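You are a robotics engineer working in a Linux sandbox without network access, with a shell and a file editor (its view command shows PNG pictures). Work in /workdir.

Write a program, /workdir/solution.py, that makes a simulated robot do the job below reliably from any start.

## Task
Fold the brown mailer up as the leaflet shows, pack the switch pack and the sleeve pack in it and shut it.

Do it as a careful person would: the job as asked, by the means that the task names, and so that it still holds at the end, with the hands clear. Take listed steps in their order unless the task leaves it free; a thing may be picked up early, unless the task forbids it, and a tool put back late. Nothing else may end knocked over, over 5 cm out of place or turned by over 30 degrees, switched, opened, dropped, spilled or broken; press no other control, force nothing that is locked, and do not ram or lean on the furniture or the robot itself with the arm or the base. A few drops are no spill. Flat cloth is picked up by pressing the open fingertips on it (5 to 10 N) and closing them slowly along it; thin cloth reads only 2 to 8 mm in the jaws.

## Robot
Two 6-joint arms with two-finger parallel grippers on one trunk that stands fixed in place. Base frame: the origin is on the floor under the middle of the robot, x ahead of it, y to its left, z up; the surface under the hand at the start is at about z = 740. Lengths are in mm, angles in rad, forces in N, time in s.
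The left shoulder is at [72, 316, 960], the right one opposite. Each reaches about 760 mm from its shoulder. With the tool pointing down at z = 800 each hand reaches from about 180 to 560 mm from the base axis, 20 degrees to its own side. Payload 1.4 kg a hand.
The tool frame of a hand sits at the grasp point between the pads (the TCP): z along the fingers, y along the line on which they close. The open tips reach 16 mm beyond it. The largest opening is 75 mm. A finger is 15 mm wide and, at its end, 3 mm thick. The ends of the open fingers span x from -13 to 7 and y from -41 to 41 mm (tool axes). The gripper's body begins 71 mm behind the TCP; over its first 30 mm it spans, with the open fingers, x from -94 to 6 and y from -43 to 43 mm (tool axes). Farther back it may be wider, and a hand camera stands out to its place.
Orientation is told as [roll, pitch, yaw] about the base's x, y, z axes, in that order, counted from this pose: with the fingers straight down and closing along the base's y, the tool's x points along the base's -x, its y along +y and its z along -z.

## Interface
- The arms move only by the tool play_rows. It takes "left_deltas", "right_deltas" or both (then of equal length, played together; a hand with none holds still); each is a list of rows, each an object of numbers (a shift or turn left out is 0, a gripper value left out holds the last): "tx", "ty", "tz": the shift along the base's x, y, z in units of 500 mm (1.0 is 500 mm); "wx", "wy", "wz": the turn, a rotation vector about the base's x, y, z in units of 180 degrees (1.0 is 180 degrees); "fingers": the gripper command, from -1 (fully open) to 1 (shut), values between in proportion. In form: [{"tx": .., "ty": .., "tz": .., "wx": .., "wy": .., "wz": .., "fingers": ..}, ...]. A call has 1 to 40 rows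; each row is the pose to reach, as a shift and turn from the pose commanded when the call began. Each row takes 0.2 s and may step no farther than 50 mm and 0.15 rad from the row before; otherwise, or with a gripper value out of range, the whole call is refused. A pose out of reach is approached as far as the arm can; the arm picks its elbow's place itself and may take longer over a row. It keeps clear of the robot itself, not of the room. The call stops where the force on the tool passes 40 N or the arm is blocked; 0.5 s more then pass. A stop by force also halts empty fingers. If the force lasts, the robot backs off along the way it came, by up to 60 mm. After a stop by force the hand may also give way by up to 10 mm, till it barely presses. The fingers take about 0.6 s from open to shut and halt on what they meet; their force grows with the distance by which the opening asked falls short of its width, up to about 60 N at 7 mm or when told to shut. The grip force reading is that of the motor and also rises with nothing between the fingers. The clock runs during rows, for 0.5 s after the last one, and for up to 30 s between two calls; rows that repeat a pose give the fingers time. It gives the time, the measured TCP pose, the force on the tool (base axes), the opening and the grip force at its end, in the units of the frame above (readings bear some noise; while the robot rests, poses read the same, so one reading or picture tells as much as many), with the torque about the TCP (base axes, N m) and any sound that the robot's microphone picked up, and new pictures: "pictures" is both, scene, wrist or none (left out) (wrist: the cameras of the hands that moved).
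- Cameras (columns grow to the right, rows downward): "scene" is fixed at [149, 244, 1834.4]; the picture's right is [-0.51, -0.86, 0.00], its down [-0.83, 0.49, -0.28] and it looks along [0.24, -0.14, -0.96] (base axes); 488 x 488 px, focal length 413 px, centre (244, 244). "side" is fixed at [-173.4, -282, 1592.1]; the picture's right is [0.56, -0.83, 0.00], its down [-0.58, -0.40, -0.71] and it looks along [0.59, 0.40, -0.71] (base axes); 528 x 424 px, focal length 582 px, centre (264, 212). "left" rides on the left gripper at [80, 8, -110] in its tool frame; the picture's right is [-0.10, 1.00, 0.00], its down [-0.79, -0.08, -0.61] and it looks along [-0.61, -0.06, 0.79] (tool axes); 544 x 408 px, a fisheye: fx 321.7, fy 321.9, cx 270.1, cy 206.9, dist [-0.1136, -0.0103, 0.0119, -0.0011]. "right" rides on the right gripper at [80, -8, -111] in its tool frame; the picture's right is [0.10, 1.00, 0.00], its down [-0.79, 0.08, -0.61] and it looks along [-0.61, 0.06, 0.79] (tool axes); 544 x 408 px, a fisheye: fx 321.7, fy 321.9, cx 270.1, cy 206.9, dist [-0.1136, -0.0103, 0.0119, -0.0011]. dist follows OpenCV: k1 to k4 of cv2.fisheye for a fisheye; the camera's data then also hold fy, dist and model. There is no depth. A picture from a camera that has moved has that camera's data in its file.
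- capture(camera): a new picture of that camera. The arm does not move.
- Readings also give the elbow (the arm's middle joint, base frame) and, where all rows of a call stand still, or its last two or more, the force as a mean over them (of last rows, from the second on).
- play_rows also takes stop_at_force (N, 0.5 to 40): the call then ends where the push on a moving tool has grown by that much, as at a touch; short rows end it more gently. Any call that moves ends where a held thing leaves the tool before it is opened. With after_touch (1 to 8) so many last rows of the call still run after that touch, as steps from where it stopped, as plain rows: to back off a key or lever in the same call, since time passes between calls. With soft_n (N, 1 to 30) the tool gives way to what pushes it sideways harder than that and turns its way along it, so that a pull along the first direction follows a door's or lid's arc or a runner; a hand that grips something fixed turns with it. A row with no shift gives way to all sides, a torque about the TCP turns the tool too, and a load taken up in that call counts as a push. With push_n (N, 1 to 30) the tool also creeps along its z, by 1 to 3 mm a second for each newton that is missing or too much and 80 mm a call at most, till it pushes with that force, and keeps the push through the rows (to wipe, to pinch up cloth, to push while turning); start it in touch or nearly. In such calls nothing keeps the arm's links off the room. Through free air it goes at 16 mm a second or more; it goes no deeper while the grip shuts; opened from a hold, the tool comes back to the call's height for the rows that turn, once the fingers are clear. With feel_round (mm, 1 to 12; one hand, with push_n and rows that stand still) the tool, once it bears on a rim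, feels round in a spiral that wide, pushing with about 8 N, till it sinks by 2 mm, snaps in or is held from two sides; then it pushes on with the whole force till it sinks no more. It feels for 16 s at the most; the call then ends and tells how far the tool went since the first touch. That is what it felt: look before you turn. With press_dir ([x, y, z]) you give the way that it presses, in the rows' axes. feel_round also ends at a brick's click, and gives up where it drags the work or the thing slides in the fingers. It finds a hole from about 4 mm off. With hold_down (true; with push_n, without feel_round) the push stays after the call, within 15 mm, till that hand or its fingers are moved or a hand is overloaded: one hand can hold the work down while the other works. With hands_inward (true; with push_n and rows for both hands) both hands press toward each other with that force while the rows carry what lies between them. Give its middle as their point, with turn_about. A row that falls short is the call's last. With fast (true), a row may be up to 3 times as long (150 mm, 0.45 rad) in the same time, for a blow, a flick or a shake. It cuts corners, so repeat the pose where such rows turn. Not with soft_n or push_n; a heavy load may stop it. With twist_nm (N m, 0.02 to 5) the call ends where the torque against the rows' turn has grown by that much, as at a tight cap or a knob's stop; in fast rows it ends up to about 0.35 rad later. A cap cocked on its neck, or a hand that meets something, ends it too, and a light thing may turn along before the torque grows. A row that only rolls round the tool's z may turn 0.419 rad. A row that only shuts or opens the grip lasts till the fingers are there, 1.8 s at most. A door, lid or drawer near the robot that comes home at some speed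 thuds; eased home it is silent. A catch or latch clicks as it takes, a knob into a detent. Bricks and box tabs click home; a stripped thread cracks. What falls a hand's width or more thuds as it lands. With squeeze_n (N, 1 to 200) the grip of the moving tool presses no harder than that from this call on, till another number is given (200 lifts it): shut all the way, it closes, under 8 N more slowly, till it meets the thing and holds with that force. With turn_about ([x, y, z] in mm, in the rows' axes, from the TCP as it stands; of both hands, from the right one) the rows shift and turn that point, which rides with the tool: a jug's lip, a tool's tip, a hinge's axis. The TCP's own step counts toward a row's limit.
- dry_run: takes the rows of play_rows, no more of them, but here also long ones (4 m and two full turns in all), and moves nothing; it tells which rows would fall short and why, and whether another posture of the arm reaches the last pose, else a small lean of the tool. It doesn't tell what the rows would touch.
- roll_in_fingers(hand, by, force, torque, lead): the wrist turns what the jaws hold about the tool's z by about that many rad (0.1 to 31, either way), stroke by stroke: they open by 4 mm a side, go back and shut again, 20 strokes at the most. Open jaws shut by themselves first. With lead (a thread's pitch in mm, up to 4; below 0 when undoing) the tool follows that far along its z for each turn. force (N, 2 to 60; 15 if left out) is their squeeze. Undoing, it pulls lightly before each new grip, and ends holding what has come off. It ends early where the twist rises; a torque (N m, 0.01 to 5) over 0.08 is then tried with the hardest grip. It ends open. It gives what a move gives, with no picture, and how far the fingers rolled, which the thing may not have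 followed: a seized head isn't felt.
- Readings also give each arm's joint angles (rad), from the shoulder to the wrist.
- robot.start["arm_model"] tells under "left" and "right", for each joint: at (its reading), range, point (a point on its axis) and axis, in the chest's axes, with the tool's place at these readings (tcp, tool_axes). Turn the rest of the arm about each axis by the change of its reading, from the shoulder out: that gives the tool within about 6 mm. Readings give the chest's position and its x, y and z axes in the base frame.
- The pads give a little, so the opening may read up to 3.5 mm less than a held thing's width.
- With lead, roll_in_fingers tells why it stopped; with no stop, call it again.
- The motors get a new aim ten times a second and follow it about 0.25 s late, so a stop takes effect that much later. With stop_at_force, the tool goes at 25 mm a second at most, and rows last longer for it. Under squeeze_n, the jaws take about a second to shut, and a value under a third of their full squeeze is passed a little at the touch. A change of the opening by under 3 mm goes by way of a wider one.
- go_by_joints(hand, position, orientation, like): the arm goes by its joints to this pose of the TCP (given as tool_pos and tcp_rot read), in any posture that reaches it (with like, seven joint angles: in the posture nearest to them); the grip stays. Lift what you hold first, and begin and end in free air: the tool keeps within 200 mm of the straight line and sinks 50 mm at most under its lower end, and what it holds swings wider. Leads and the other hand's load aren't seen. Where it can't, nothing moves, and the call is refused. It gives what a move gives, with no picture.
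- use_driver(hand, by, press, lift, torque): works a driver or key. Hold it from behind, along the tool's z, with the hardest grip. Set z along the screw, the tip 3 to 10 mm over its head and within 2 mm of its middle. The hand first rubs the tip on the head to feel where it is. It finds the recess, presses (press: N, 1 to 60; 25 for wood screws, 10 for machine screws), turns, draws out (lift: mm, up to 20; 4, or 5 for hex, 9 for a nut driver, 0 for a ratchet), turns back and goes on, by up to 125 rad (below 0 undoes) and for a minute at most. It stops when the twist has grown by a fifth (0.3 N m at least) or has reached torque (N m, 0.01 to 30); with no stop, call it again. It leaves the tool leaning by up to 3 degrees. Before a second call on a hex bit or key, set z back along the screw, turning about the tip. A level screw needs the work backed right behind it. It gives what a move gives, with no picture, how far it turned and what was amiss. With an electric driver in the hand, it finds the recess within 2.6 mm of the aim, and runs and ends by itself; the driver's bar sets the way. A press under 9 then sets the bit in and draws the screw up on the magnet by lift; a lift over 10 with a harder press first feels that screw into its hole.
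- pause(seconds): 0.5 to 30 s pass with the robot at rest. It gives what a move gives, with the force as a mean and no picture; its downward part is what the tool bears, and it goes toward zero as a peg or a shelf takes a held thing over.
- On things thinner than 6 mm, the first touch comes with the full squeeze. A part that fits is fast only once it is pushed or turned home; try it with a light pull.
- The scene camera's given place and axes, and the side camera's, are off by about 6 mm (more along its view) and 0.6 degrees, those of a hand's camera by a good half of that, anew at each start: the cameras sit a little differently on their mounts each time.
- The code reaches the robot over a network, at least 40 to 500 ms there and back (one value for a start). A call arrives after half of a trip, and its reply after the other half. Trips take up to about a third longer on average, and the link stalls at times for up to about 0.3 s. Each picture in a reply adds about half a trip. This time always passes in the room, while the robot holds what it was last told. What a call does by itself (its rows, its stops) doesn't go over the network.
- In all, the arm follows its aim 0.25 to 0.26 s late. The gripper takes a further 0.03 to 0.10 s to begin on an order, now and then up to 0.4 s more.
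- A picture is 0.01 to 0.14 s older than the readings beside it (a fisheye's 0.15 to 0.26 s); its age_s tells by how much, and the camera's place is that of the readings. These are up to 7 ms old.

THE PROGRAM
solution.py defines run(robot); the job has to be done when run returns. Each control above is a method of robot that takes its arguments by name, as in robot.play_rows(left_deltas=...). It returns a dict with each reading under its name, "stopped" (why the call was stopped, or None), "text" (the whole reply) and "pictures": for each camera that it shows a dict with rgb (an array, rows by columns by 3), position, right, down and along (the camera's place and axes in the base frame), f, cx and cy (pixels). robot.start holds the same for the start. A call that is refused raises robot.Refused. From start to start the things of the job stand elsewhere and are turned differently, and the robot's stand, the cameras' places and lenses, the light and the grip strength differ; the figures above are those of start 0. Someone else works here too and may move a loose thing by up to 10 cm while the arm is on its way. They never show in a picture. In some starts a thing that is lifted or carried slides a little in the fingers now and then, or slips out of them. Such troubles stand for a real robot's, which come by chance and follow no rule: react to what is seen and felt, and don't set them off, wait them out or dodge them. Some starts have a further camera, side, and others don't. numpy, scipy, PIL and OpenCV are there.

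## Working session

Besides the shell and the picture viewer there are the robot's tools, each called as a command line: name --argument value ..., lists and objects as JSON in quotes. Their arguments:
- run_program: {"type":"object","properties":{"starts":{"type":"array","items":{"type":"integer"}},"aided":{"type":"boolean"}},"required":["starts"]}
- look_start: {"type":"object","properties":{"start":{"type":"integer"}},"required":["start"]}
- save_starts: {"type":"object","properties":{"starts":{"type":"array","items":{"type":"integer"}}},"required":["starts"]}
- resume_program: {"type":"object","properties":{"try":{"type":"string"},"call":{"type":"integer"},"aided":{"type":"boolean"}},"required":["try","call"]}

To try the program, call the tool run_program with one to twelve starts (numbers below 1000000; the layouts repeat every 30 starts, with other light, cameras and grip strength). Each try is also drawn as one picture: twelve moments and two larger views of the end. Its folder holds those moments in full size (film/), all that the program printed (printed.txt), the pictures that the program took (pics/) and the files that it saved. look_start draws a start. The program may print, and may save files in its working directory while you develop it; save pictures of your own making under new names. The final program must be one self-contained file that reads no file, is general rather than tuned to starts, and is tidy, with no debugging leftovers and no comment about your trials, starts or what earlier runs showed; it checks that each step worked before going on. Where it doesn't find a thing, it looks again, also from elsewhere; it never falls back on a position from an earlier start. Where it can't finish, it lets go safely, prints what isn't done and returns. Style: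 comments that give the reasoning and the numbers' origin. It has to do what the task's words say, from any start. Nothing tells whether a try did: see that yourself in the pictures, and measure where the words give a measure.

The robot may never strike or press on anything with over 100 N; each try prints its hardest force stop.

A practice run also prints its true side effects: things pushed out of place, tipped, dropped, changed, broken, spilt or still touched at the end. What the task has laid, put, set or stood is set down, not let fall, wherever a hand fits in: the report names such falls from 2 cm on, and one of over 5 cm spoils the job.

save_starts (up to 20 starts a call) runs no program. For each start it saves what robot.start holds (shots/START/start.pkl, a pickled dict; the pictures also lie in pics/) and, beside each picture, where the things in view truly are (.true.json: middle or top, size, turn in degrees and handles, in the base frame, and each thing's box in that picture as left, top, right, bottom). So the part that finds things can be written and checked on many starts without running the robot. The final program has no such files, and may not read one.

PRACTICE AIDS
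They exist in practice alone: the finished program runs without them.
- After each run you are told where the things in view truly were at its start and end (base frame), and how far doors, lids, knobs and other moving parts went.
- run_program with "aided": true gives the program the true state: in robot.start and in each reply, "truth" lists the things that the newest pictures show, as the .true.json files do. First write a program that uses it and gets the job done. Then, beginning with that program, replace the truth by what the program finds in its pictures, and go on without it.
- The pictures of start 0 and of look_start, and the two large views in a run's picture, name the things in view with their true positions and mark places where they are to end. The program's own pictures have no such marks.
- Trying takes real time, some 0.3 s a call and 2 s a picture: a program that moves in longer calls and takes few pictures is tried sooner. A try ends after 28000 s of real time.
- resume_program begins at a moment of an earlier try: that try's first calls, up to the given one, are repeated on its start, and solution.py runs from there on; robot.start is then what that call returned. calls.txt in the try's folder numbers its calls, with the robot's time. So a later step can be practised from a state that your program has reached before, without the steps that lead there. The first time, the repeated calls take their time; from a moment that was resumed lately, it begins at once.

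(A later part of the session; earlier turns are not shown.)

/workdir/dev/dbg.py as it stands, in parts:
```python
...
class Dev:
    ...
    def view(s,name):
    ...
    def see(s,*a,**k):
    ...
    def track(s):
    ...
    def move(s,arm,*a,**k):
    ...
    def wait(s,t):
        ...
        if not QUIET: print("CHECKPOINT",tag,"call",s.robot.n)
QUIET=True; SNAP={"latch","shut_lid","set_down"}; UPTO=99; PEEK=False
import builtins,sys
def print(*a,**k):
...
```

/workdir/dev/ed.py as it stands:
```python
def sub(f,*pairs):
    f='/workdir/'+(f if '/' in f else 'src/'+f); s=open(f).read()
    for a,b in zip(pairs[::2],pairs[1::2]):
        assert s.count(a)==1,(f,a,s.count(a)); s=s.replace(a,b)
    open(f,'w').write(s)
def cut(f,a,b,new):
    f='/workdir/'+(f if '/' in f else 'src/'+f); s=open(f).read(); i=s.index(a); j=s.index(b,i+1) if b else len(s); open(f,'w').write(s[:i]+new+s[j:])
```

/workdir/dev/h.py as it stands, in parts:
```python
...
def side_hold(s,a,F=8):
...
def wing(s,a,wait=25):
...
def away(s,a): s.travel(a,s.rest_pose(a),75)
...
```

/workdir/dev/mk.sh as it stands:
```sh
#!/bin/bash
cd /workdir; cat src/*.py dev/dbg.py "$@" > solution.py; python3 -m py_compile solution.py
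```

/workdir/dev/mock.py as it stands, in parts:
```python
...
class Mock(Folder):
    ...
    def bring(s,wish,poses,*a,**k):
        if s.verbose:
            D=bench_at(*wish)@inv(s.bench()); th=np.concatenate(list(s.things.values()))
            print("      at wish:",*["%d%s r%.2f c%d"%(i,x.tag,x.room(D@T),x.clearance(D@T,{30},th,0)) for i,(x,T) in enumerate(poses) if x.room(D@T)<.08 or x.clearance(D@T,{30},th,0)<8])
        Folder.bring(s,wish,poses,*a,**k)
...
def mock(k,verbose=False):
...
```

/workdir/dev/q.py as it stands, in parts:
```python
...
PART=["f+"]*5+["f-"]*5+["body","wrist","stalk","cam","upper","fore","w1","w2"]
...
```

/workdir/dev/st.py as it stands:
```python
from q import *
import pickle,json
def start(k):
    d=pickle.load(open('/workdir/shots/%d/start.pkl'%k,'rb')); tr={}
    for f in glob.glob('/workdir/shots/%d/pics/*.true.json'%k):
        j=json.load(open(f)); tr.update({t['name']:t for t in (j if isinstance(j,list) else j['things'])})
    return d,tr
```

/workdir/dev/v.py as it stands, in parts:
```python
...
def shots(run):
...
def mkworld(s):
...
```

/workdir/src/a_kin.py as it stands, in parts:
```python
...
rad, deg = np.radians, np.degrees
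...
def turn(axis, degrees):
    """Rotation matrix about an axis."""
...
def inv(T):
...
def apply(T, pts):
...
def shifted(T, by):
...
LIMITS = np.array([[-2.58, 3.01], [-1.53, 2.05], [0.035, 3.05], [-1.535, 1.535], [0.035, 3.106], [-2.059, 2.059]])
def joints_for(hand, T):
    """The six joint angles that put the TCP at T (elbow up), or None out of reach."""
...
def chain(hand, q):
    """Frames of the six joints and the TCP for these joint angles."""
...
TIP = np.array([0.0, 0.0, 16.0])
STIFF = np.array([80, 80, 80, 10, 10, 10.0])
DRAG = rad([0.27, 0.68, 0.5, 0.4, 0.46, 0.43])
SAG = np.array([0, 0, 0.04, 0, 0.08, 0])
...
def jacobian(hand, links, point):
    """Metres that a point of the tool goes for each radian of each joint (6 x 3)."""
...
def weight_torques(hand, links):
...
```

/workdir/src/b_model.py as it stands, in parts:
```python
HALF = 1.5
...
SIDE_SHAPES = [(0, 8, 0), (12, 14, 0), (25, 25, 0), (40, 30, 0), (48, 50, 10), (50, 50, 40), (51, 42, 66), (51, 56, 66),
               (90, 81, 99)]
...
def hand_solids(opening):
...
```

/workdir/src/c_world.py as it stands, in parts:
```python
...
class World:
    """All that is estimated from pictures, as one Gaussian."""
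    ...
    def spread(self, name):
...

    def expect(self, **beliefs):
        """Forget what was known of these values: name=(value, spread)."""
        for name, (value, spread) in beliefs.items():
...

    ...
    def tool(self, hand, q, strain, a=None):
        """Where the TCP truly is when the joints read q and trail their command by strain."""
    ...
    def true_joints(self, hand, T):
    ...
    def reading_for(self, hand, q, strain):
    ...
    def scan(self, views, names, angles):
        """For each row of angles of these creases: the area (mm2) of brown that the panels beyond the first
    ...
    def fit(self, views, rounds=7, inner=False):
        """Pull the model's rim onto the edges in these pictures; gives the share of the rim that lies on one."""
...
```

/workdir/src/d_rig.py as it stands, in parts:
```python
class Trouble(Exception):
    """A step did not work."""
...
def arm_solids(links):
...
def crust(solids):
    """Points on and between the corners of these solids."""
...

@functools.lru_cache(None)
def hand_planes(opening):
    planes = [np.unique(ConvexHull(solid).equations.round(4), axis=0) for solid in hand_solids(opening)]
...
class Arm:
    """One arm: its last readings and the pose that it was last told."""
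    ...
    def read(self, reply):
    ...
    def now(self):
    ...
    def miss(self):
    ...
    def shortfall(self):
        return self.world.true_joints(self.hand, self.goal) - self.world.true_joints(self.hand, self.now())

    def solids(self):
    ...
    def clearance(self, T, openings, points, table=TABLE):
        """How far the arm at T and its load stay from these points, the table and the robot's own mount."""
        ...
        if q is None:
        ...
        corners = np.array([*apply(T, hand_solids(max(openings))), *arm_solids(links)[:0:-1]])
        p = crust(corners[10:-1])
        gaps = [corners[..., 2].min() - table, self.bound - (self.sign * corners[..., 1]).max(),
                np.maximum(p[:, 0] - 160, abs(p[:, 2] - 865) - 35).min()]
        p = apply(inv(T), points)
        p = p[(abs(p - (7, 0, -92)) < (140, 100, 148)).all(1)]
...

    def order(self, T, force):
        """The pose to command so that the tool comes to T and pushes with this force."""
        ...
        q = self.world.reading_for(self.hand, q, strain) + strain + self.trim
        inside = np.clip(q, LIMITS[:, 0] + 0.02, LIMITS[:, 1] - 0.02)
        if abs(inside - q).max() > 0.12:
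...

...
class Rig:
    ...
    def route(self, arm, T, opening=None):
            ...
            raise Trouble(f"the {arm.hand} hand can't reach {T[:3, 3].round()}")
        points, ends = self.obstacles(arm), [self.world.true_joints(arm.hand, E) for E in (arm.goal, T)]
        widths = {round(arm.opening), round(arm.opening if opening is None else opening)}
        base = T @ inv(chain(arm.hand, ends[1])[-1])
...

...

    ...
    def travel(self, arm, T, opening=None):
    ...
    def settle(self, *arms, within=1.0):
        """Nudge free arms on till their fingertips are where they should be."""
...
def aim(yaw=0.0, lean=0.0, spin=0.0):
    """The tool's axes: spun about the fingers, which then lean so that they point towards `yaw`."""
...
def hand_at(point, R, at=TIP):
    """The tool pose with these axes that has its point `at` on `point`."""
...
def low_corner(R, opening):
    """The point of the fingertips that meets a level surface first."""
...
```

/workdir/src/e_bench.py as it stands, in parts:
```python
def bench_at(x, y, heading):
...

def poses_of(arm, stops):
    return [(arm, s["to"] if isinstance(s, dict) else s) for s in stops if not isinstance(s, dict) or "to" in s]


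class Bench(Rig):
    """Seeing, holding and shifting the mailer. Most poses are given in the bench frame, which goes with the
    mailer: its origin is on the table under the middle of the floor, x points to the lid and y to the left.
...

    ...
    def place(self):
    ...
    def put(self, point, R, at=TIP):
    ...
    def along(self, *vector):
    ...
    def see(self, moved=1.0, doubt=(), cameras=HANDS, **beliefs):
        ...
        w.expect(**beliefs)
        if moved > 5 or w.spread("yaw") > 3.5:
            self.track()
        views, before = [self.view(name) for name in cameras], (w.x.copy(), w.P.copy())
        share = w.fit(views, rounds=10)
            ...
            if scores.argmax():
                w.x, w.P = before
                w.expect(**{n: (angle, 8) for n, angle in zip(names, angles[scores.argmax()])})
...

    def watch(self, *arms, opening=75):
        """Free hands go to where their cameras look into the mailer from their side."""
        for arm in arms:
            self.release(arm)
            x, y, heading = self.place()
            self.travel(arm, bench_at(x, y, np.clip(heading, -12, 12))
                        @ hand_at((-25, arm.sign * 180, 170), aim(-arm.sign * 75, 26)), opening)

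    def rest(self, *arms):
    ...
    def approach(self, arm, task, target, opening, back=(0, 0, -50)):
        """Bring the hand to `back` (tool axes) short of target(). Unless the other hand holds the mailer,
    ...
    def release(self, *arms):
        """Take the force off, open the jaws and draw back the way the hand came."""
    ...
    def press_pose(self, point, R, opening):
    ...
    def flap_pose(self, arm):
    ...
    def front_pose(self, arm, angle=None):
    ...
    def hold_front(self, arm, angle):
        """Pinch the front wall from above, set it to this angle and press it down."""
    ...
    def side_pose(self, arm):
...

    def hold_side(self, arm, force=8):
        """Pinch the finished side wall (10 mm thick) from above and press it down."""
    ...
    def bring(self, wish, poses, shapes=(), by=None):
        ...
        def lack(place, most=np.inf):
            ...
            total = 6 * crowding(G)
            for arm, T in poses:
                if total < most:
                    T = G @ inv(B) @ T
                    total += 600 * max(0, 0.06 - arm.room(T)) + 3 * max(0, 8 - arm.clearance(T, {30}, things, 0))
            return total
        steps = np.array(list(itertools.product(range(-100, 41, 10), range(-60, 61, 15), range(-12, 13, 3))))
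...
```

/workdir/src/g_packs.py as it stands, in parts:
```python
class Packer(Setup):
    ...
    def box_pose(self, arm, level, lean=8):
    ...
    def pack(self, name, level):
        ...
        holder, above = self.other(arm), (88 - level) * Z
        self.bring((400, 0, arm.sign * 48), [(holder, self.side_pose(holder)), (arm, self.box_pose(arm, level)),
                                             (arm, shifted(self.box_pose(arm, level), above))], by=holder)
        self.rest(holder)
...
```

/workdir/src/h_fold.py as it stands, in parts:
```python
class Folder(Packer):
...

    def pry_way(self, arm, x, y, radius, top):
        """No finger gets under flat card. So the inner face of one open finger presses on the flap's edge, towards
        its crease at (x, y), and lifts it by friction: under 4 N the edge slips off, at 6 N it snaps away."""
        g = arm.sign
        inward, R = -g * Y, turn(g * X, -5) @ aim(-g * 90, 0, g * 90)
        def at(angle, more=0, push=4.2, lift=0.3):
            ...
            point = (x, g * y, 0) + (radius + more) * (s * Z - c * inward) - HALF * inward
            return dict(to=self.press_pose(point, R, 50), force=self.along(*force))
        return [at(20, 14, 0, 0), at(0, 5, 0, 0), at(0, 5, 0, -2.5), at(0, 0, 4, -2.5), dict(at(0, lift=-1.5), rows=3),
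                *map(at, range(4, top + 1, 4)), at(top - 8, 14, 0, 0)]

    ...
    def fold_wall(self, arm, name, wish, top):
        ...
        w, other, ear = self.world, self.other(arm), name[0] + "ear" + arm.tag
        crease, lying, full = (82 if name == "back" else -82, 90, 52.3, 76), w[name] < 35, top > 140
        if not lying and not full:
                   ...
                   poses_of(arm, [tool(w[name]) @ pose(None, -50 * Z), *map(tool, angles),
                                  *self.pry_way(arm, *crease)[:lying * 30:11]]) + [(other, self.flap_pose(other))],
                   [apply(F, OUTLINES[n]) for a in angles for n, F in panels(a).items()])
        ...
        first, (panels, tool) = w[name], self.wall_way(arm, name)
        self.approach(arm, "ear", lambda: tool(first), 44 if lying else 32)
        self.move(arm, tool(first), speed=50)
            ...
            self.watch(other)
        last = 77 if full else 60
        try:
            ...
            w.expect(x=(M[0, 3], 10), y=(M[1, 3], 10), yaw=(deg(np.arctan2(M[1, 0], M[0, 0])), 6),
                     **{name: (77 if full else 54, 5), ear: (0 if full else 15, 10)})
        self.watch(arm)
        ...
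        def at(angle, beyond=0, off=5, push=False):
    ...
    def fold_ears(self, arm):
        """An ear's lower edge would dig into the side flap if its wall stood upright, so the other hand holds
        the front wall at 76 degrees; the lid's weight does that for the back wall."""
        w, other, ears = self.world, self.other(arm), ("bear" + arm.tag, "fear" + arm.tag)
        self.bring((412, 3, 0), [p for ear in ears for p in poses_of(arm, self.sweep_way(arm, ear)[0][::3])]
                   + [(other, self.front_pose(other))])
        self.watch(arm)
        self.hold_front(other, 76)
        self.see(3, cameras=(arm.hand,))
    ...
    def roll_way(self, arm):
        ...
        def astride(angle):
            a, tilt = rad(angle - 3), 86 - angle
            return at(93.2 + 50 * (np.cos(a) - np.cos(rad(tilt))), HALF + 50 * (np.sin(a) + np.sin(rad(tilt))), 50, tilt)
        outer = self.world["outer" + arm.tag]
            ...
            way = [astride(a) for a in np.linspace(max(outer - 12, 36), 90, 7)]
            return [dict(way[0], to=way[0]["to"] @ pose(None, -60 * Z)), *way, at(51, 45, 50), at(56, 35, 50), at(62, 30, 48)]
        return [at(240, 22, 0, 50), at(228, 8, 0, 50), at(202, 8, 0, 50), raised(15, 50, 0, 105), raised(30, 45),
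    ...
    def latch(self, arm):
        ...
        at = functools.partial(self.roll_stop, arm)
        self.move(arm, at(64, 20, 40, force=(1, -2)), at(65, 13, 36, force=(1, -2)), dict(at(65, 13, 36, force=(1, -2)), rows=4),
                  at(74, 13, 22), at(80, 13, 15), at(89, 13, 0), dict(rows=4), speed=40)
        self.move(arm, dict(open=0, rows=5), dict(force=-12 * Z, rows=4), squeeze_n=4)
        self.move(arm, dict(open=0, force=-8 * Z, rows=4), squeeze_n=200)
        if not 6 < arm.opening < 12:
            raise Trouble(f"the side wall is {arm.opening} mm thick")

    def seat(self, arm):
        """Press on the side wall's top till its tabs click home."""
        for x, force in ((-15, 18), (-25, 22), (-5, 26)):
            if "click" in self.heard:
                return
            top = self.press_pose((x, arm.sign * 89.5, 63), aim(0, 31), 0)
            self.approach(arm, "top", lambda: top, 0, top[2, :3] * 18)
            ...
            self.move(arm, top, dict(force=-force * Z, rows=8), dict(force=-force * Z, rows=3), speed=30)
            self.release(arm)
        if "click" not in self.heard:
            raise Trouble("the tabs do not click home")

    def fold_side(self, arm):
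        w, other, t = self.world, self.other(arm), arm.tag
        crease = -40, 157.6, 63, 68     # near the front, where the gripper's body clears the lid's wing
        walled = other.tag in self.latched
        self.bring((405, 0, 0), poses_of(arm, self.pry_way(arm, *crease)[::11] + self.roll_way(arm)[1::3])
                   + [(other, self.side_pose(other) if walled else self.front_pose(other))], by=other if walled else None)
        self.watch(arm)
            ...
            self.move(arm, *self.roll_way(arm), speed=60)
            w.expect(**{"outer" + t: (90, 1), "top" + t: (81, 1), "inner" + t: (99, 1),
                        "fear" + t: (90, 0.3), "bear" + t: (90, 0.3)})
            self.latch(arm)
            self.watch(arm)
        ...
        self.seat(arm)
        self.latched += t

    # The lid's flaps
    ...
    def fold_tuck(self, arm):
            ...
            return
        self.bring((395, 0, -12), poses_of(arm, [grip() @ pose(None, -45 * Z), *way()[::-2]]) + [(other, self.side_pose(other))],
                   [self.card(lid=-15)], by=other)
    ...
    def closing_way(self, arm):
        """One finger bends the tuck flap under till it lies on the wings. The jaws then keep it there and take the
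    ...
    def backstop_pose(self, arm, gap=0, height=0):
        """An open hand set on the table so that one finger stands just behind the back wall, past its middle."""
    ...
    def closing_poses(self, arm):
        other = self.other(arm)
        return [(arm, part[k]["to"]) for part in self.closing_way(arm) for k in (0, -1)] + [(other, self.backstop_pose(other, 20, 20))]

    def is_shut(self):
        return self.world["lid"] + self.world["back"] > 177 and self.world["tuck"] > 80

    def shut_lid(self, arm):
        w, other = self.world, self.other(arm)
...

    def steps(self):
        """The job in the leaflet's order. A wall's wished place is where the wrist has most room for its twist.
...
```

```bash
cd /workdir/dev; grep -c MOVED ../runs/073*/report.txt | tr '\n' ' '; python3 - <<'E'
from v import *
for run,n in (("073_start8",389),("073_start3",441)):
    s=[x for x in shots(run) if x['n']==n][0]; w=mkworld(s)
    T,op,q=s['arms']['right']; a=Arm.__new__(Arm); a.hand='right'; a.sign=-1; a.world=w; a.goal=T; a.lag=np.zeros(6); a.trim=np.zeros(6)
    print(run,w.x[20:32],"tip",apply(T,TIP))
    for F in (0,8,12):
        C=a.order(T,-F*Z); S=solids('right',C,9); qq=joints_for('right',C)
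        d=[(np.maximum(p[:,0]-160,abs(p[:,2]-865)-35)).min() for p in map(lambda x:crust([x]),S)]
        print(F,qq,*["%s %d(x%d z%d)"%(PART[i],d[i],*S[i][S[i][:,0].argmin()][[0,2]]) for i in range(10,18) if d[i]<70 and i!=14])
E
grep -E "^(38[89]|39[012]) r" ../runs/073_start8/joints.txt | cut -d'|' -f1,3,6,9; grep -h "# 391" ../runs/073_start8/report.txt; grep -A1 -E "^ *39[01]\b" ../runs/073_start8/calls.txt | cut -c1-300
```

```text
../runs/073_start0/report.txt:0 ../runs/073_start19/report.txt:0 ../runs/073_start3/report.txt:0 ../runs/073_start8/report.txt:0 073_start8 [-0.22 -0.1   0.78 -0.18  0.24 -4.23 -0.12 -1.1  -0.09  3.72  2.7  -0.13] tip [348.83 -85.34 770.17]
0 [0.83 0.41 2.25 0.11 2.1  1.  ] wrist 65(x225 z952) stalk 41(x201 z838) cam 10(x170 z831) fore 64(x114 z1247) w1 68(x205 z1032) w2 61(x221 z944)
8 [0.83 0.44 2.27 0.17 2.05 1.  ] wrist 59(x219 z943) stalk 22(x182 z831) cam -1(x150 z827) fore 52(x121 z1243) w1 57(x205 z1023) w2 53(x213 z934)
12 [0.83 0.46 2.28 0.2  2.02 1.  ] wrist 56(x216 z939) stalk 12(x172 z828) cam -4(x140 z826) fore 49(x125 z1241) w1 54(x205 z1018) w2 50(x210 z929)
073_start3 [ 0.5  -0.53  0.4  -3.66  0.41 -2.98 -0.08 -0.63  0.41 -8.26  0.    1.1 ] tip [361.3  -82.68 770.3 ]
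0 [0.76 0.46 2.19 0.15 2.09 0.93] stalk 60(x220 z834) cam 29(x189 z828)
8 [0.76 0.5  2.21 0.2  2.05 0.93] stalk 40(x200 z827) cam 9(x169 z824)
12 [0.76 0.52 2.23 0.23 2.03 0.93] stalk 31(x191 z824) cam 6(x159 z823)
391 r  1 | strain   0.01  -0.03  -0.10  -0.06   0.08  -0.03 | F   0.00   0.00 -12.00 | q   0.83   0.41   2.25   0.12   2.09   1.00
392 r  9 | strain   0.02  -0.03  -0.01   0.09  -0.00   0.02 | F   0.00   0.00   0.00 | q   0.83   0.42   2.25   0.17   2.07   1.03
!!    # 391 right hand out of reach, approached as far as the arm can: row 1 (row 1: the arm would meet the robot's body; short by 20.0 mm and 0.07 rad)
390 966.8 s play_rows
391 967.9 s play_rows
392 970.1 s play_rows
```

```bash
cd /workdir/dev; grep -n "LIMITS =" -A2 ../src/a_kin.py; sed -n '/^def find_mailer/,/^def find_pack/p' ../src/c_x_things.py; sed -n '/^def find_pack/,/^class Table/p' ../src/c_x_things.py; grep -n "^PACKS" -A3 ../src/c_x_things.py
```

```text
66:LIMITS = np.array([[-2.58, 3.01], [-1.53, 2.05], [0.035, 3.05], [-1.535, 1.535], [0.035, 3.106], [-2.059, 2.059]])
67-
68-
def find_mailer(view, world, reach, yaws):
    """Where the mailer's shape, folded as believed, best covers the brown in a picture from above:
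    how well (1 is fully), x, y and yaw."""
    cell, half, M, eye = 4.0, 340, world.ground(), view.T[:3, 3]
    xs, ys = square(M[:3, 3], reach + half, cell)
    light, seen = tint(view, xs, ys, TABLE)
    # Card is redder than the bench by about 0.4, the orange tray by about 0.9.
    card = np.clip((0.25 - abs(light @ RED - 0.45)) * 12, -1, 1) * seen
    outlines = [apply(inv(M) @ F, [(*p, 0) for p in PANELS[name][3]]) for name, F in world.panels().items()]
    best = (-1,)
    for yaw in yaws:
        shape = np.zeros((int(2 * half / cell) + 1,) * 2, np.float32)
        for outline in outlines:
            ray = apply(pose(turn(Z, yaw), M[:3, 3]), outline) - eye
            shadow = eye + ray * (TABLE - eye[2]) / ray[:, 2:] - M[:3, 3]
            cv2.fillPoly(shape, [np.round((shadow[:, 1::-1] + half) / cell).astype(np.int32)], 1)
        ring = cv2.dilate(shape, np.ones((9, 9), np.uint8)) - shape
        score, row, col = best_match([card, card.clip(0)], [shape / shape.sum(), -ring / shape.sum()])
        best = max(best, (score, xs[row], ys[col], yaw))
    return best


def find_pack(view, name, centre, reach, under=TABLE):
def find_pack(view, name, centre, reach, under=TABLE):
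    """The pose of a pack that lies on the level `under` within reach of centre, or None.
    Its top is inked, with a white label along one half."""
    (length, width, height), mix, full = PACKS[name]
    yaws = np.arange(0, 360, 10.0)
    for cell in (3.0, 1.5):
        xs, ys = square(centre, max(reach + 75, 150), cell)
        light, _ = tint(view, xs, ys, under + height)
        near = abs(xs - centre[0]) <= reach + 75
        light, xs, ys = light[near][:, near], xs[near], ys[near]
        images = np.clip(light @ mix / full, 0, 1), np.clip(light.min(2) / 0.35, 0, 1)
        best = (-1,)
        for yaw in yaws:
            a, b, _ = np.moveaxis(mesh(*square((0, 0), 75, cell), 0) @ turn(Z, yaw), 2, 0)
            outside = np.maximum(abs(a) - length / 2, abs(b) - width / 2)
            label = (abs(a) < 0.455 * length) & (abs(b + 0.19 * width) < 0.24 * width)
            inked, ring = (outside < 0) & ~label, (outside > 2) & (outside < 14)
            inked, label, ring = (mask / mask.sum() for mask in (inked, label, ring))
            score, row, col = best_match(images, (inked - (label + ring) / 2, (label - ring) / 2))
            best = max(best, (score, xs[row], ys[col], yaw))
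        # A white strip with no ink round it scores 0.5 at the most.
        if best[0] < 0.55:
            return None
        centre, reach, yaws = best[1:3], 9, best[3] + np.arange(-8, 9, 2.0)
    return pose(turn(Z, best[3]), (*centre, under + height / 2))


class Table:
5:PACKS = {"switch pack": (np.array([115, 54, 18.0]), BLUE, 0.3), "sleeve pack": (np.array([105, 46, 17.0]), GREEN, 0.12)}
6-
7-
8-def tint(view, xs, ys, z):
```

```bash
cd /workdir/dev; python3 - <<'E'
from ed import *
sub('a_kin.py','[0.035, 3.05], [-1.535','[0.42, 3.05], [-1.535')
sub('d_rig.py','''@functools.lru_cache(None)
def hand_planes''','''def mount_gap(links):
    """How far a hand and wrist stay from the beam that carries the arms (up to x = 160, from z = 830 to 900)."""
    p = crust([*apply(links[-1], hand_solids(0)[10:]), *arm_solids(links)[2:]])
    return np.maximum(p[:, 0] - 160, abs(p[:, 2] - 865) - 35).min()


@functools.lru_cache(None)
def hand_planes''',
'''        p = crust(corners[10:-1])
        gaps = [corners[..., 2].min() - table, self.bound - (self.sign * corners[..., 1]).max(),
                np.maximum(p[:, 0] - 160, abs(p[:, 2] - 865) - 35).min()]
''','''        gaps = [corners[..., 2].min() - table, self.bound - (self.sign * corners[..., 1]).max(), mount_gap(links)]
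        if gaps[-1] < 60:       # the robot's own check goes by the readings
            gaps.append(mount_gap(chain(self.hand, self.command(T, np.zeros(3)))))
''',
'''        return self.world.true_joints(self.hand, self.goal) - self.world.true_joints(self.hand, self.now())
''','''        return self.posture(self.goal) - self.posture(self.now())

    def posture(self, T):
        """The true joint angles for a pose at which the arm is or nearly is."""
        q = self.world.true_joints(self.hand, T)
        return self.q + rad(self.world.x[World.AT[self.hand]][:6]) if q is None else q
''',
'''[self.world.true_joints(arm.hand, E) for E in (arm.goal, T)]
        widths''','''[arm.posture(E) for E in (arm.goal, T)]
        widths''')
cut('d_rig.py','''    def order(self, T, force):''','''        inside = np.clip(q, LIMITS''','''    def command(self, T, force, lag=0):
        """The joint angles to command so that the tool comes to T and pushes with this force."""
        q = self.world.true_joints(self.hand, T)
        links = chain(self.hand, q)
        J = jacobian(self.hand, links, apply(T, TIP))
        bend = J @ force / STIFF
        # The robot calls the arm blocked when it trails its command by some 12 cm: push less than that takes.
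        bend /= max(1, np.linalg.norm(bend @ J) / 0.1)
        strain = bend + SAG * weight_torques(self.hand, links) / STIFF + DRAG * lag
        return self.world.reading_for(self.hand, q, strain) + strain

    def order(self, T, force):
        """The next row's pose, for the tool to come to T and push with this force."""
        q = self.world.true_joints(self.hand, T)
        if q is None:
            raise Trouble(f"the {self.hand} hand can't reach {T[:3, 3].round()}")
        self.lag = np.clip(self.lag + (q - self.posture(self.goal)) / rad(0.15), -1, 1)
        self.goal, self.force = T, np.array(force, float)
        # The robot won't take a command that lies in its own mount, so there the push is lighter.
        for share in (1, 0.8, 0.6, 0.4, 0.2, 0):
            q = self.command(T, share * self.force, self.lag) + self.trim
            if not self.force.any() or mount_gap(chain(self.hand, q)) > 5:
                break
''')
cut('e_bench.py','def poses_of','class Bench','''def poses_of(arm, stops):
    stops = [stop if isinstance(stop, dict) else {"to": stop} for stop in stops]
    return [(arm, stop["to"], stop.get("force", np.zeros(3))) for stop in stops if "to" in stop]


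''')
sub('e_bench.py','''            for arm, T in poses:
                if total < most:
                    T = G @ inv(B) @ T
                    total += 600 * max(0, 0.06 - arm.room(T)) + 3 * max(0, 8 - arm.clearance(T, {30}, things, 0))
''','''            for arm, T, force in poses:
                if total < most:
                    T = G @ inv(B) @ T
                    room, free = arm.room(T), arm.clearance(T, {30}, things, 0)
                    if room > -1 and force.any():
                        free = min(free, mount_gap(chain(arm.hand, arm.command(T, force))))
                    total += 600 * max(0, 0.06 - room) + 4 * max(0, 10 - free)
''',
'''    def hold_side(self, arm, force=8):''','''    def side_hold(self, arm):
        return [(arm, self.side_pose(arm), -10 * Z)]

    def hold_side(self, arm, force=8):''')
cut('e_bench.py','''        if moved > 5 or w.spread("yaw") > 3.5:''','''    def watch(''','''        priors = [w.saved()]
        if (moved > 5 or w.spread("yaw") > 3.5) and not self.track():
            priors.clear()
        elif not np.array_equal(w.x, priors[0][0]):
            priors.append(w.saved())
        views, results = [self.view(name) for name in cameras], []
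        for prior in priors or [w.saved()]:
            w.restore(prior)
            results.append((self.explain(views, doubt), w.saved(), prior))
        share, fitted, prior = max(results, key=lambda result: result[0])
        w.restore(fitted if share > 0.35 else prior)
        if share <= 0.35:
            raise Trouble("the mailer does not look as it should")
        return share

    def explain(self, views, doubt):
        """Fit the model to these pictures, trying all shapes of the flaps in doubt."""
        w, before = self.world, self.world.saved()
        share = w.fit(views, rounds=10)
        for name in doubt:
            names, angles = [name], np.arange(-24, 125, 4.0)[:, None]
            if name.startswith("outer"):
                names, angles = [part + name[-1] for part in ("outer", "top", "inner")], SIDE_SHAPES
            angles = np.r_[[[w[n] for n in names]], angles]
            scores = w.scan(views, names, angles)
            # Each degree from the belief has to be paid for with 3 mm2; an ear that stands out gives 600 and more.
            scores[1:] -= 60 + 3 * abs(angles[1:] - angles[0]).max(1)
            if scores.argmax():
                w.restore(before)
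                w.expect(**{n: (angle, 8) for n, angle in zip(names, angles[scores.argmax()])})
                before = w.saved()
                share = w.fit(views, rounds=10)
        return share

''')
sub('e_bench.py','''        priors = [w.saved()]
        if (moved > 5 or w.spread("yaw") > 3.5) and not self.track():
            priors.clear()
        elif not np.array_equal(w.x, priors[0][0]):
            priors.append(w.saved())
        views, results = [self.view(name) for name in cameras], []
        for prior in priors or [w.saved()]:
''','''        # A shift seen from above may also be a flap that stands otherwise than believed, so both places are tried.
        unmoved = w.saved()
        priors = [unmoved] if (moved > 5 or w.spread("yaw") > 3.5) and self.track() else []
        views, results = [self.view(name) for name in cameras], []
        for prior in [w.saved()] + priors:
''',
'''    def watch(self, *arms, opening=75):
        """Free hands go to where their cameras look into the mailer from their side."""
''','''    def watch(self, *arms, opening=75, level=False):
        """Free hands go to where their cameras look into the mailer from their side, or level across its top."""
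        x, y, height, yaw, lean = (-15, 150, 32, 88, 40) if level else (-25, 180, 170, 75, 26)
''',
'''            x, y, heading = self.place()
            self.travel(arm, bench_at(x, y, np.clip(heading, -12, 12))
                        @ hand_at((-25, arm.sign * 180, 170), aim(-arm.sign * 75, 26)), opening)''',
'''            *middle, heading = self.place()
            self.travel(arm, bench_at(*middle, np.clip(heading, -12, 12))
                        @ hand_at((x, arm.sign * y, height), aim(-arm.sign * yaw, lean)), opening)''')
sub('c_world.py','''    def expect(self''','''    def saved(self):
        return self.x.copy(), self.P.copy()

    def restore(self, saved):
        self.x, self.P = saved[0].copy(), saved[1].copy()

    def expect(self''')
sub('f_setup.py','(w.x.copy(), w.P.copy())','w.saved()','w.x, w.P = before','w.restore(before)')
sub('g_packs.py','''[(holder, self.side_pose(holder)), (arm, self.box_pose(arm, level)),
                                             (arm, shifted(self.box_pose(arm, level), above))], by=holder)''',
'''self.side_hold(holder)
                   + poses_of(arm, [shifted(self.box_pose(arm, level), k * above) for k in (0, 1)]), by=holder)''')
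s=open('../src/h_fold.py').read().replace('[(other, self.side_pose(other))]','self.side_hold(other)'); open('../src/h_fold.py','w').write(s)
sub('h_fold.py','[(other, self.flap_pose(other))]','poses_of(other, [self.flap_pose(other)])',
'[(other, self.front_pose(other))]','poses_of(other, [self.front_pose(other)])',
'''[(other, self.side_pose(other) if walled else self.front_pose(other))], by=other if walled else None)''',
'''(self.side_hold(other) if walled else poses_of(other, [self.front_pose(other)])),
                   by=other if walled else None)''',
'''        return [(arm, part[k]["to"]) for part in self.closing_way(arm) for k in (0, -1)] + [(other, self.backstop_pose(other, 20, 20))]''',
'''        return (poses_of(arm, [part[k] for part in self.closing_way(arm) for k in (0, -1)])
                + poses_of(other, [self.backstop_pose(other, 20, 20)]))''',
'''    def pry_way(self, arm, x, y, radius, top):''','''    def pry_way(self, arm, x, y, radius, duck=0):''',
'''at 6 N it snaps away."""''','''at 6 N it snaps away.
        As it rises, the hand leans back by `duck` degrees, away from the lid's wing."""''',
'''            return dict(to=self.press_pose(point, R, 50), force=self.along(*force))''',
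'''            leaning = turn(Y, -np.interp(angle, (20, 56), (0, duck))) @ R
            return dict(to=self.put(point, leaning, low_corner(R, 50)), force=self.along(*force))''',
'''*map(at, range(4, top + 1, 4)), at(top - 8, 14, 0, 0)]''','''*map(at, range(4, 77, 4)), at(68, 14, 0, 0)]''',
'''90, 52.3, 76), w[name]''','''90, 52.3), w[name]''',
'''        crease = -40, 157.6, 63, 68     # near the front, where the gripper's body clears the lid's wing
''','''        crease = -7, 157.6, 63, 22
''',
'''self.approach(arm, "ear", lambda: tool(first), 44 if lying else 32)''','''self.approach(arm, "ear", lambda: tool(first), 44 if lying and name == "back" else 31)''',
'''last = 77 if full else 60''','''last = 73 if full else 60''',
'''(77 if full else 54, 5)''','''(75 if full else 54, 5)''',
'''self.hold_front(other, 76)''','''self.hold_front(other, 75)''','at 76 degrees','at 75 degrees',
'''            a, tilt = rad(angle - 3), 86 - angle
            return at(93.2 + 50 * (np.cos(a) - np.cos(rad(tilt))), HALF + 50 * (np.sin(a) + np.sin(rad(tilt))), 50, tilt)''',
'''            a, tilt = rad(angle - 3), min(104 - angle, 50)
            return at(93.2 + 53 * (np.cos(a) - np.cos(rad(tilt))), HALF + 53 * (np.sin(a) + np.sin(rad(tilt))), 53, tilt)''',
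'''at(51, 45, 50), at(56, 35, 50), at(62, 30, 48)]''','''at(48, 55, 56), at(51, 45, 56),
                    at(56, 35, 54), at(62, 30, 48)]''',
'''        self.move(arm, at(64, 20, 40, force=(1, -2)), at(65, 13, 36, force=(1, -2)), dict(at(65, 13, 36, force=(1, -2)), rows=4),
                  at(74, 13, 22), at(80, 13, 15), at(89, 13, 0), dict(rows=4), speed=40)
        self.move(arm, dict(open=0, rows=5), dict(force=-12 * Z, rows=4), squeeze_n=4)
        self.move(arm, dict(open=0, force=-8 * Z, rows=4), squeeze_n=200)
        if not 6 < arm.opening < 12:
            raise Trouble(f"the side wall is {arm.opening} mm thick")
''','''        if arm.miss()[2] > 14:
            raise Trouble("the inner wall does not go down")
        self.move(arm, at(64, 20, 40, force=(1, -2)), at(65, 13, 36, force=(1, -2)), dict(at(65, 13, 36, force=(1, -2)), rows=4),
                  at(74, 13, 22), at(80, 13, 15), at(89, 13, 0), dict(rows=4), speed=40)
        if not 6 < arm.opening < 12:
            raise Trouble(f"the side wall is {arm.opening} mm thick")
        self.move(arm, dict(open=0, rows=5), dict(force=-12 * Z, rows=4), squeeze_n=4)
        self.move(arm, dict(open=0, force=-8 * Z, rows=4), squeeze_n=200)
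        # Stiff jaws don't ease off by themselves. Set a little apart and canted, they press as lightly, with the
        # inner finger's tip alone.
        for tilt in (-10, -13):
            if "click" not in self.heard:
                self.move(arm, dict(at(85, 13, 13, -2), rows=4), at(85, 20, 13, -2), dict(at(85, 20, 13, tilt), rows=4),
                          at(85, 20, 13, tilt, (0, -8)), dict(at(85, 9, 13, tilt, (0, -8)), speed=20),
                          dict(force=-12 * Z, rows=3), at(85, 10, 13, -2))
''',
'''        """Press on the side wall's top till its tabs click home."""
        for x, force in ((-15, 18), (-25, 22), (-5, 26)):
            if "click" in self.heard:
                return
''','''        """Press on the side wall's top till its tabs have clicked and are right home."""
        for x, force in ((-15, 18), (-25, 22), (-5, 26)):
''',
'''            self.release(arm)
        if "click" not in self.heard:
            raise Trouble("the tabs do not click home")''','''            self.release(arm)
            if "click" in self.heard:
                return
        raise Trouble("the tabs do not click home")''',
'''            w.expect(**{"outer" + t: (90, 1), "top" + t: (81, 1), "inner" + t: (99, 1),
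                        "fear" + t: (90, 0.3), "bear" + t: (90, 0.3)})
''','''            w.expect(**home)
''',
'''        self.latched += t
''','''        w.expect(**home)
        self.latched += t
''',
'''        walled = other.tag in self.latched
''','''        home = {part + t: (angle, 0.3) for part, angle in dict(fear=90, bear=90, outer=90, top=86, inner=94).items()}
        walled = other.tag in self.latched
''')
cut('h_fold.py','''    def shut_lid(self, arm):''','''    def steps(self):''','''    def tuck_in(self, arm, bend, lower, loosen):
        other = self.other(arm)
        self.watch(arm, opening=60)
        self.approach(other, "backstop", lambda: self.backstop_pose(other, 20, 20), 56, (0, 0, 0))
        other.way_out = 56, other.goal[:3, :3].T @ self.along(15, other.sign * 40, 25)
        self.move(other, self.backstop_pose(other, 7, 7), speed=50)
        self.settle(other)
        self.move(other, self.backstop_pose(other, 0, 5), self.backstop_pose(other), dict(force=-7 * Z), speed=30)
        *ways, press = self.closing_way(arm)
        self.approach(arm, "lid", lambda: ways[0][0]["to"], 60, (0, 0, 0))
        arm.way_out = 60, press[-1]["to"][2, :3] * 70
        self.settle(arm, within=2)
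        for stops in ways:
            self.move(arm, *stops, speed=40)
        self.world.expect(lid=(82, 5), tuck=(97, 5))
        self.rest(other)

    def shut_lid(self, arm):
        w, self.unsure = self.world, ("lid", "tuck")
        if w["lid"] < 72 or w["tuck"] < 75:
            self.tuck_in(arm)
        else:
            self.approach(arm, "lid", lambda: self.closing_way(arm)[-1][0]["to"], 56, (-24, 0, -32))
        self.move(arm, *self.closing_way(arm)[-1], speed=40)
        self.wait(self.CREEP)
        w.expect(lid=(90, 4), tuck=(89, 3))
        self.watch(arm, self.other(arm), level=True)
        self.see(6, self.unsure)
        if w["lid"] + w["back"] < 177 or w["tuck"] < 80:
            raise Trouble(f"the lid stays at {w['lid']:.0f} degrees and its flap at {w['tuck']:.0f}")

''')
sub('h_fold.py','def tuck_in(self, arm, bend, lower, loosen):','def tuck_in(self, arm):')
cut('h_fold.py','    def is_shut(self):','    def tuck_in','')
sub('dev/mock.py','for i,(x,T) in enumerate(poses)','for i,(x,T,_) in enumerate(poses)')
sub('dev/dbg.py','SNAP={"latch","shut_lid","set_down"}','SNAP={"latch","tuck_in"}')
E
python3 mock.py 0 8 | cut -c1-200 & python3 mock.py 3 v | grep -v "at wish: *$" | cut -c1-130 | tail -22; wait
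```

```text
start 3
   find the things [389.  71.   7.] t9 cpu0 d0 
   measure the left arm [389.  71.   7.] t31 cpu1 d0 
   measure the right arm [389.  71.   7.] t55 cpu1 d0 
   lay the switch pack aside [389.  71.   7.] t74 cpu0 d0 [ 410. -370.]
   lay the sleeve pack aside [389.  71.   7.] t100 cpu0 d0 [535. 475.]
   fold the back wall [404.  37.  12.] t194 cpu1 d1 
   lift the front wall [435.  -0.   6.] t252 cpu1 d1 
      at wish: 0L r0.08 c27
   fold the front wall [435.  -0.   6.] t314 cpu0 d0 
   fold the left ears [412.   3.   0.] t391 cpu2 d1 
   fold the right ears [412.   3.   0.] t458 cpu1 d0 
   fold the right side wall [412.   3.   0.] t533 cpu1 d0 
   fold the left side wall [412.   3.   0.] t605 cpu2 d0 L arm fold_side/latch=-6 
   pack the switch pack [400.   0. -48.] t663 cpu3 d0 
   pack the sleeve pack [400.   0.  48.] t721 cpu3 d0 
   fold the tuck flap [405.   0.  -9.] t786 cpu1 d0 
   fold the left wing [408.   0.   0.] t831 cpu1 d0 
   fold the right wing [408.   0.   0.] t886 cpu1 d0 
   crease the lid [418.   0.   0.] t957 cpu2 d0 
   shut the lid [418.   0.   0.] t1022 cpu1 d0 
   edge 275 near 752  t1022 cpu 22
start 0
   fold the left side wall [412.   3.   0.] t608 cpu2 d0 L arm fold_side/latch=-6 
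   edge 185 near 633  t1027 cpu 24
start 8
   fold the left side wall [412.   3.   0.] t603 cpu2 d0 L arm fold_side/latch=-6 
   edge 285 near 795  t1019 cpu 21
```

```bash
cd /workdir/dev; python3 - <<'E'
import re
s=open('../src/h_fold.py').read()
s=s.replace("for tilt in (-10, -13)","for tilt in (-8.5, -10.5)"); s=re.sub(r"at\(85, (\d+), 13,",r"at(85, \1, 12,",s); open('../src/h_fold.py','w').write(s)
E
python3 mock.py 1 | cut -c1-200; cd ..; bash dev/mk.sh
```

```text
start 1
   edge 260 near 750  t1048 cpu 21
```

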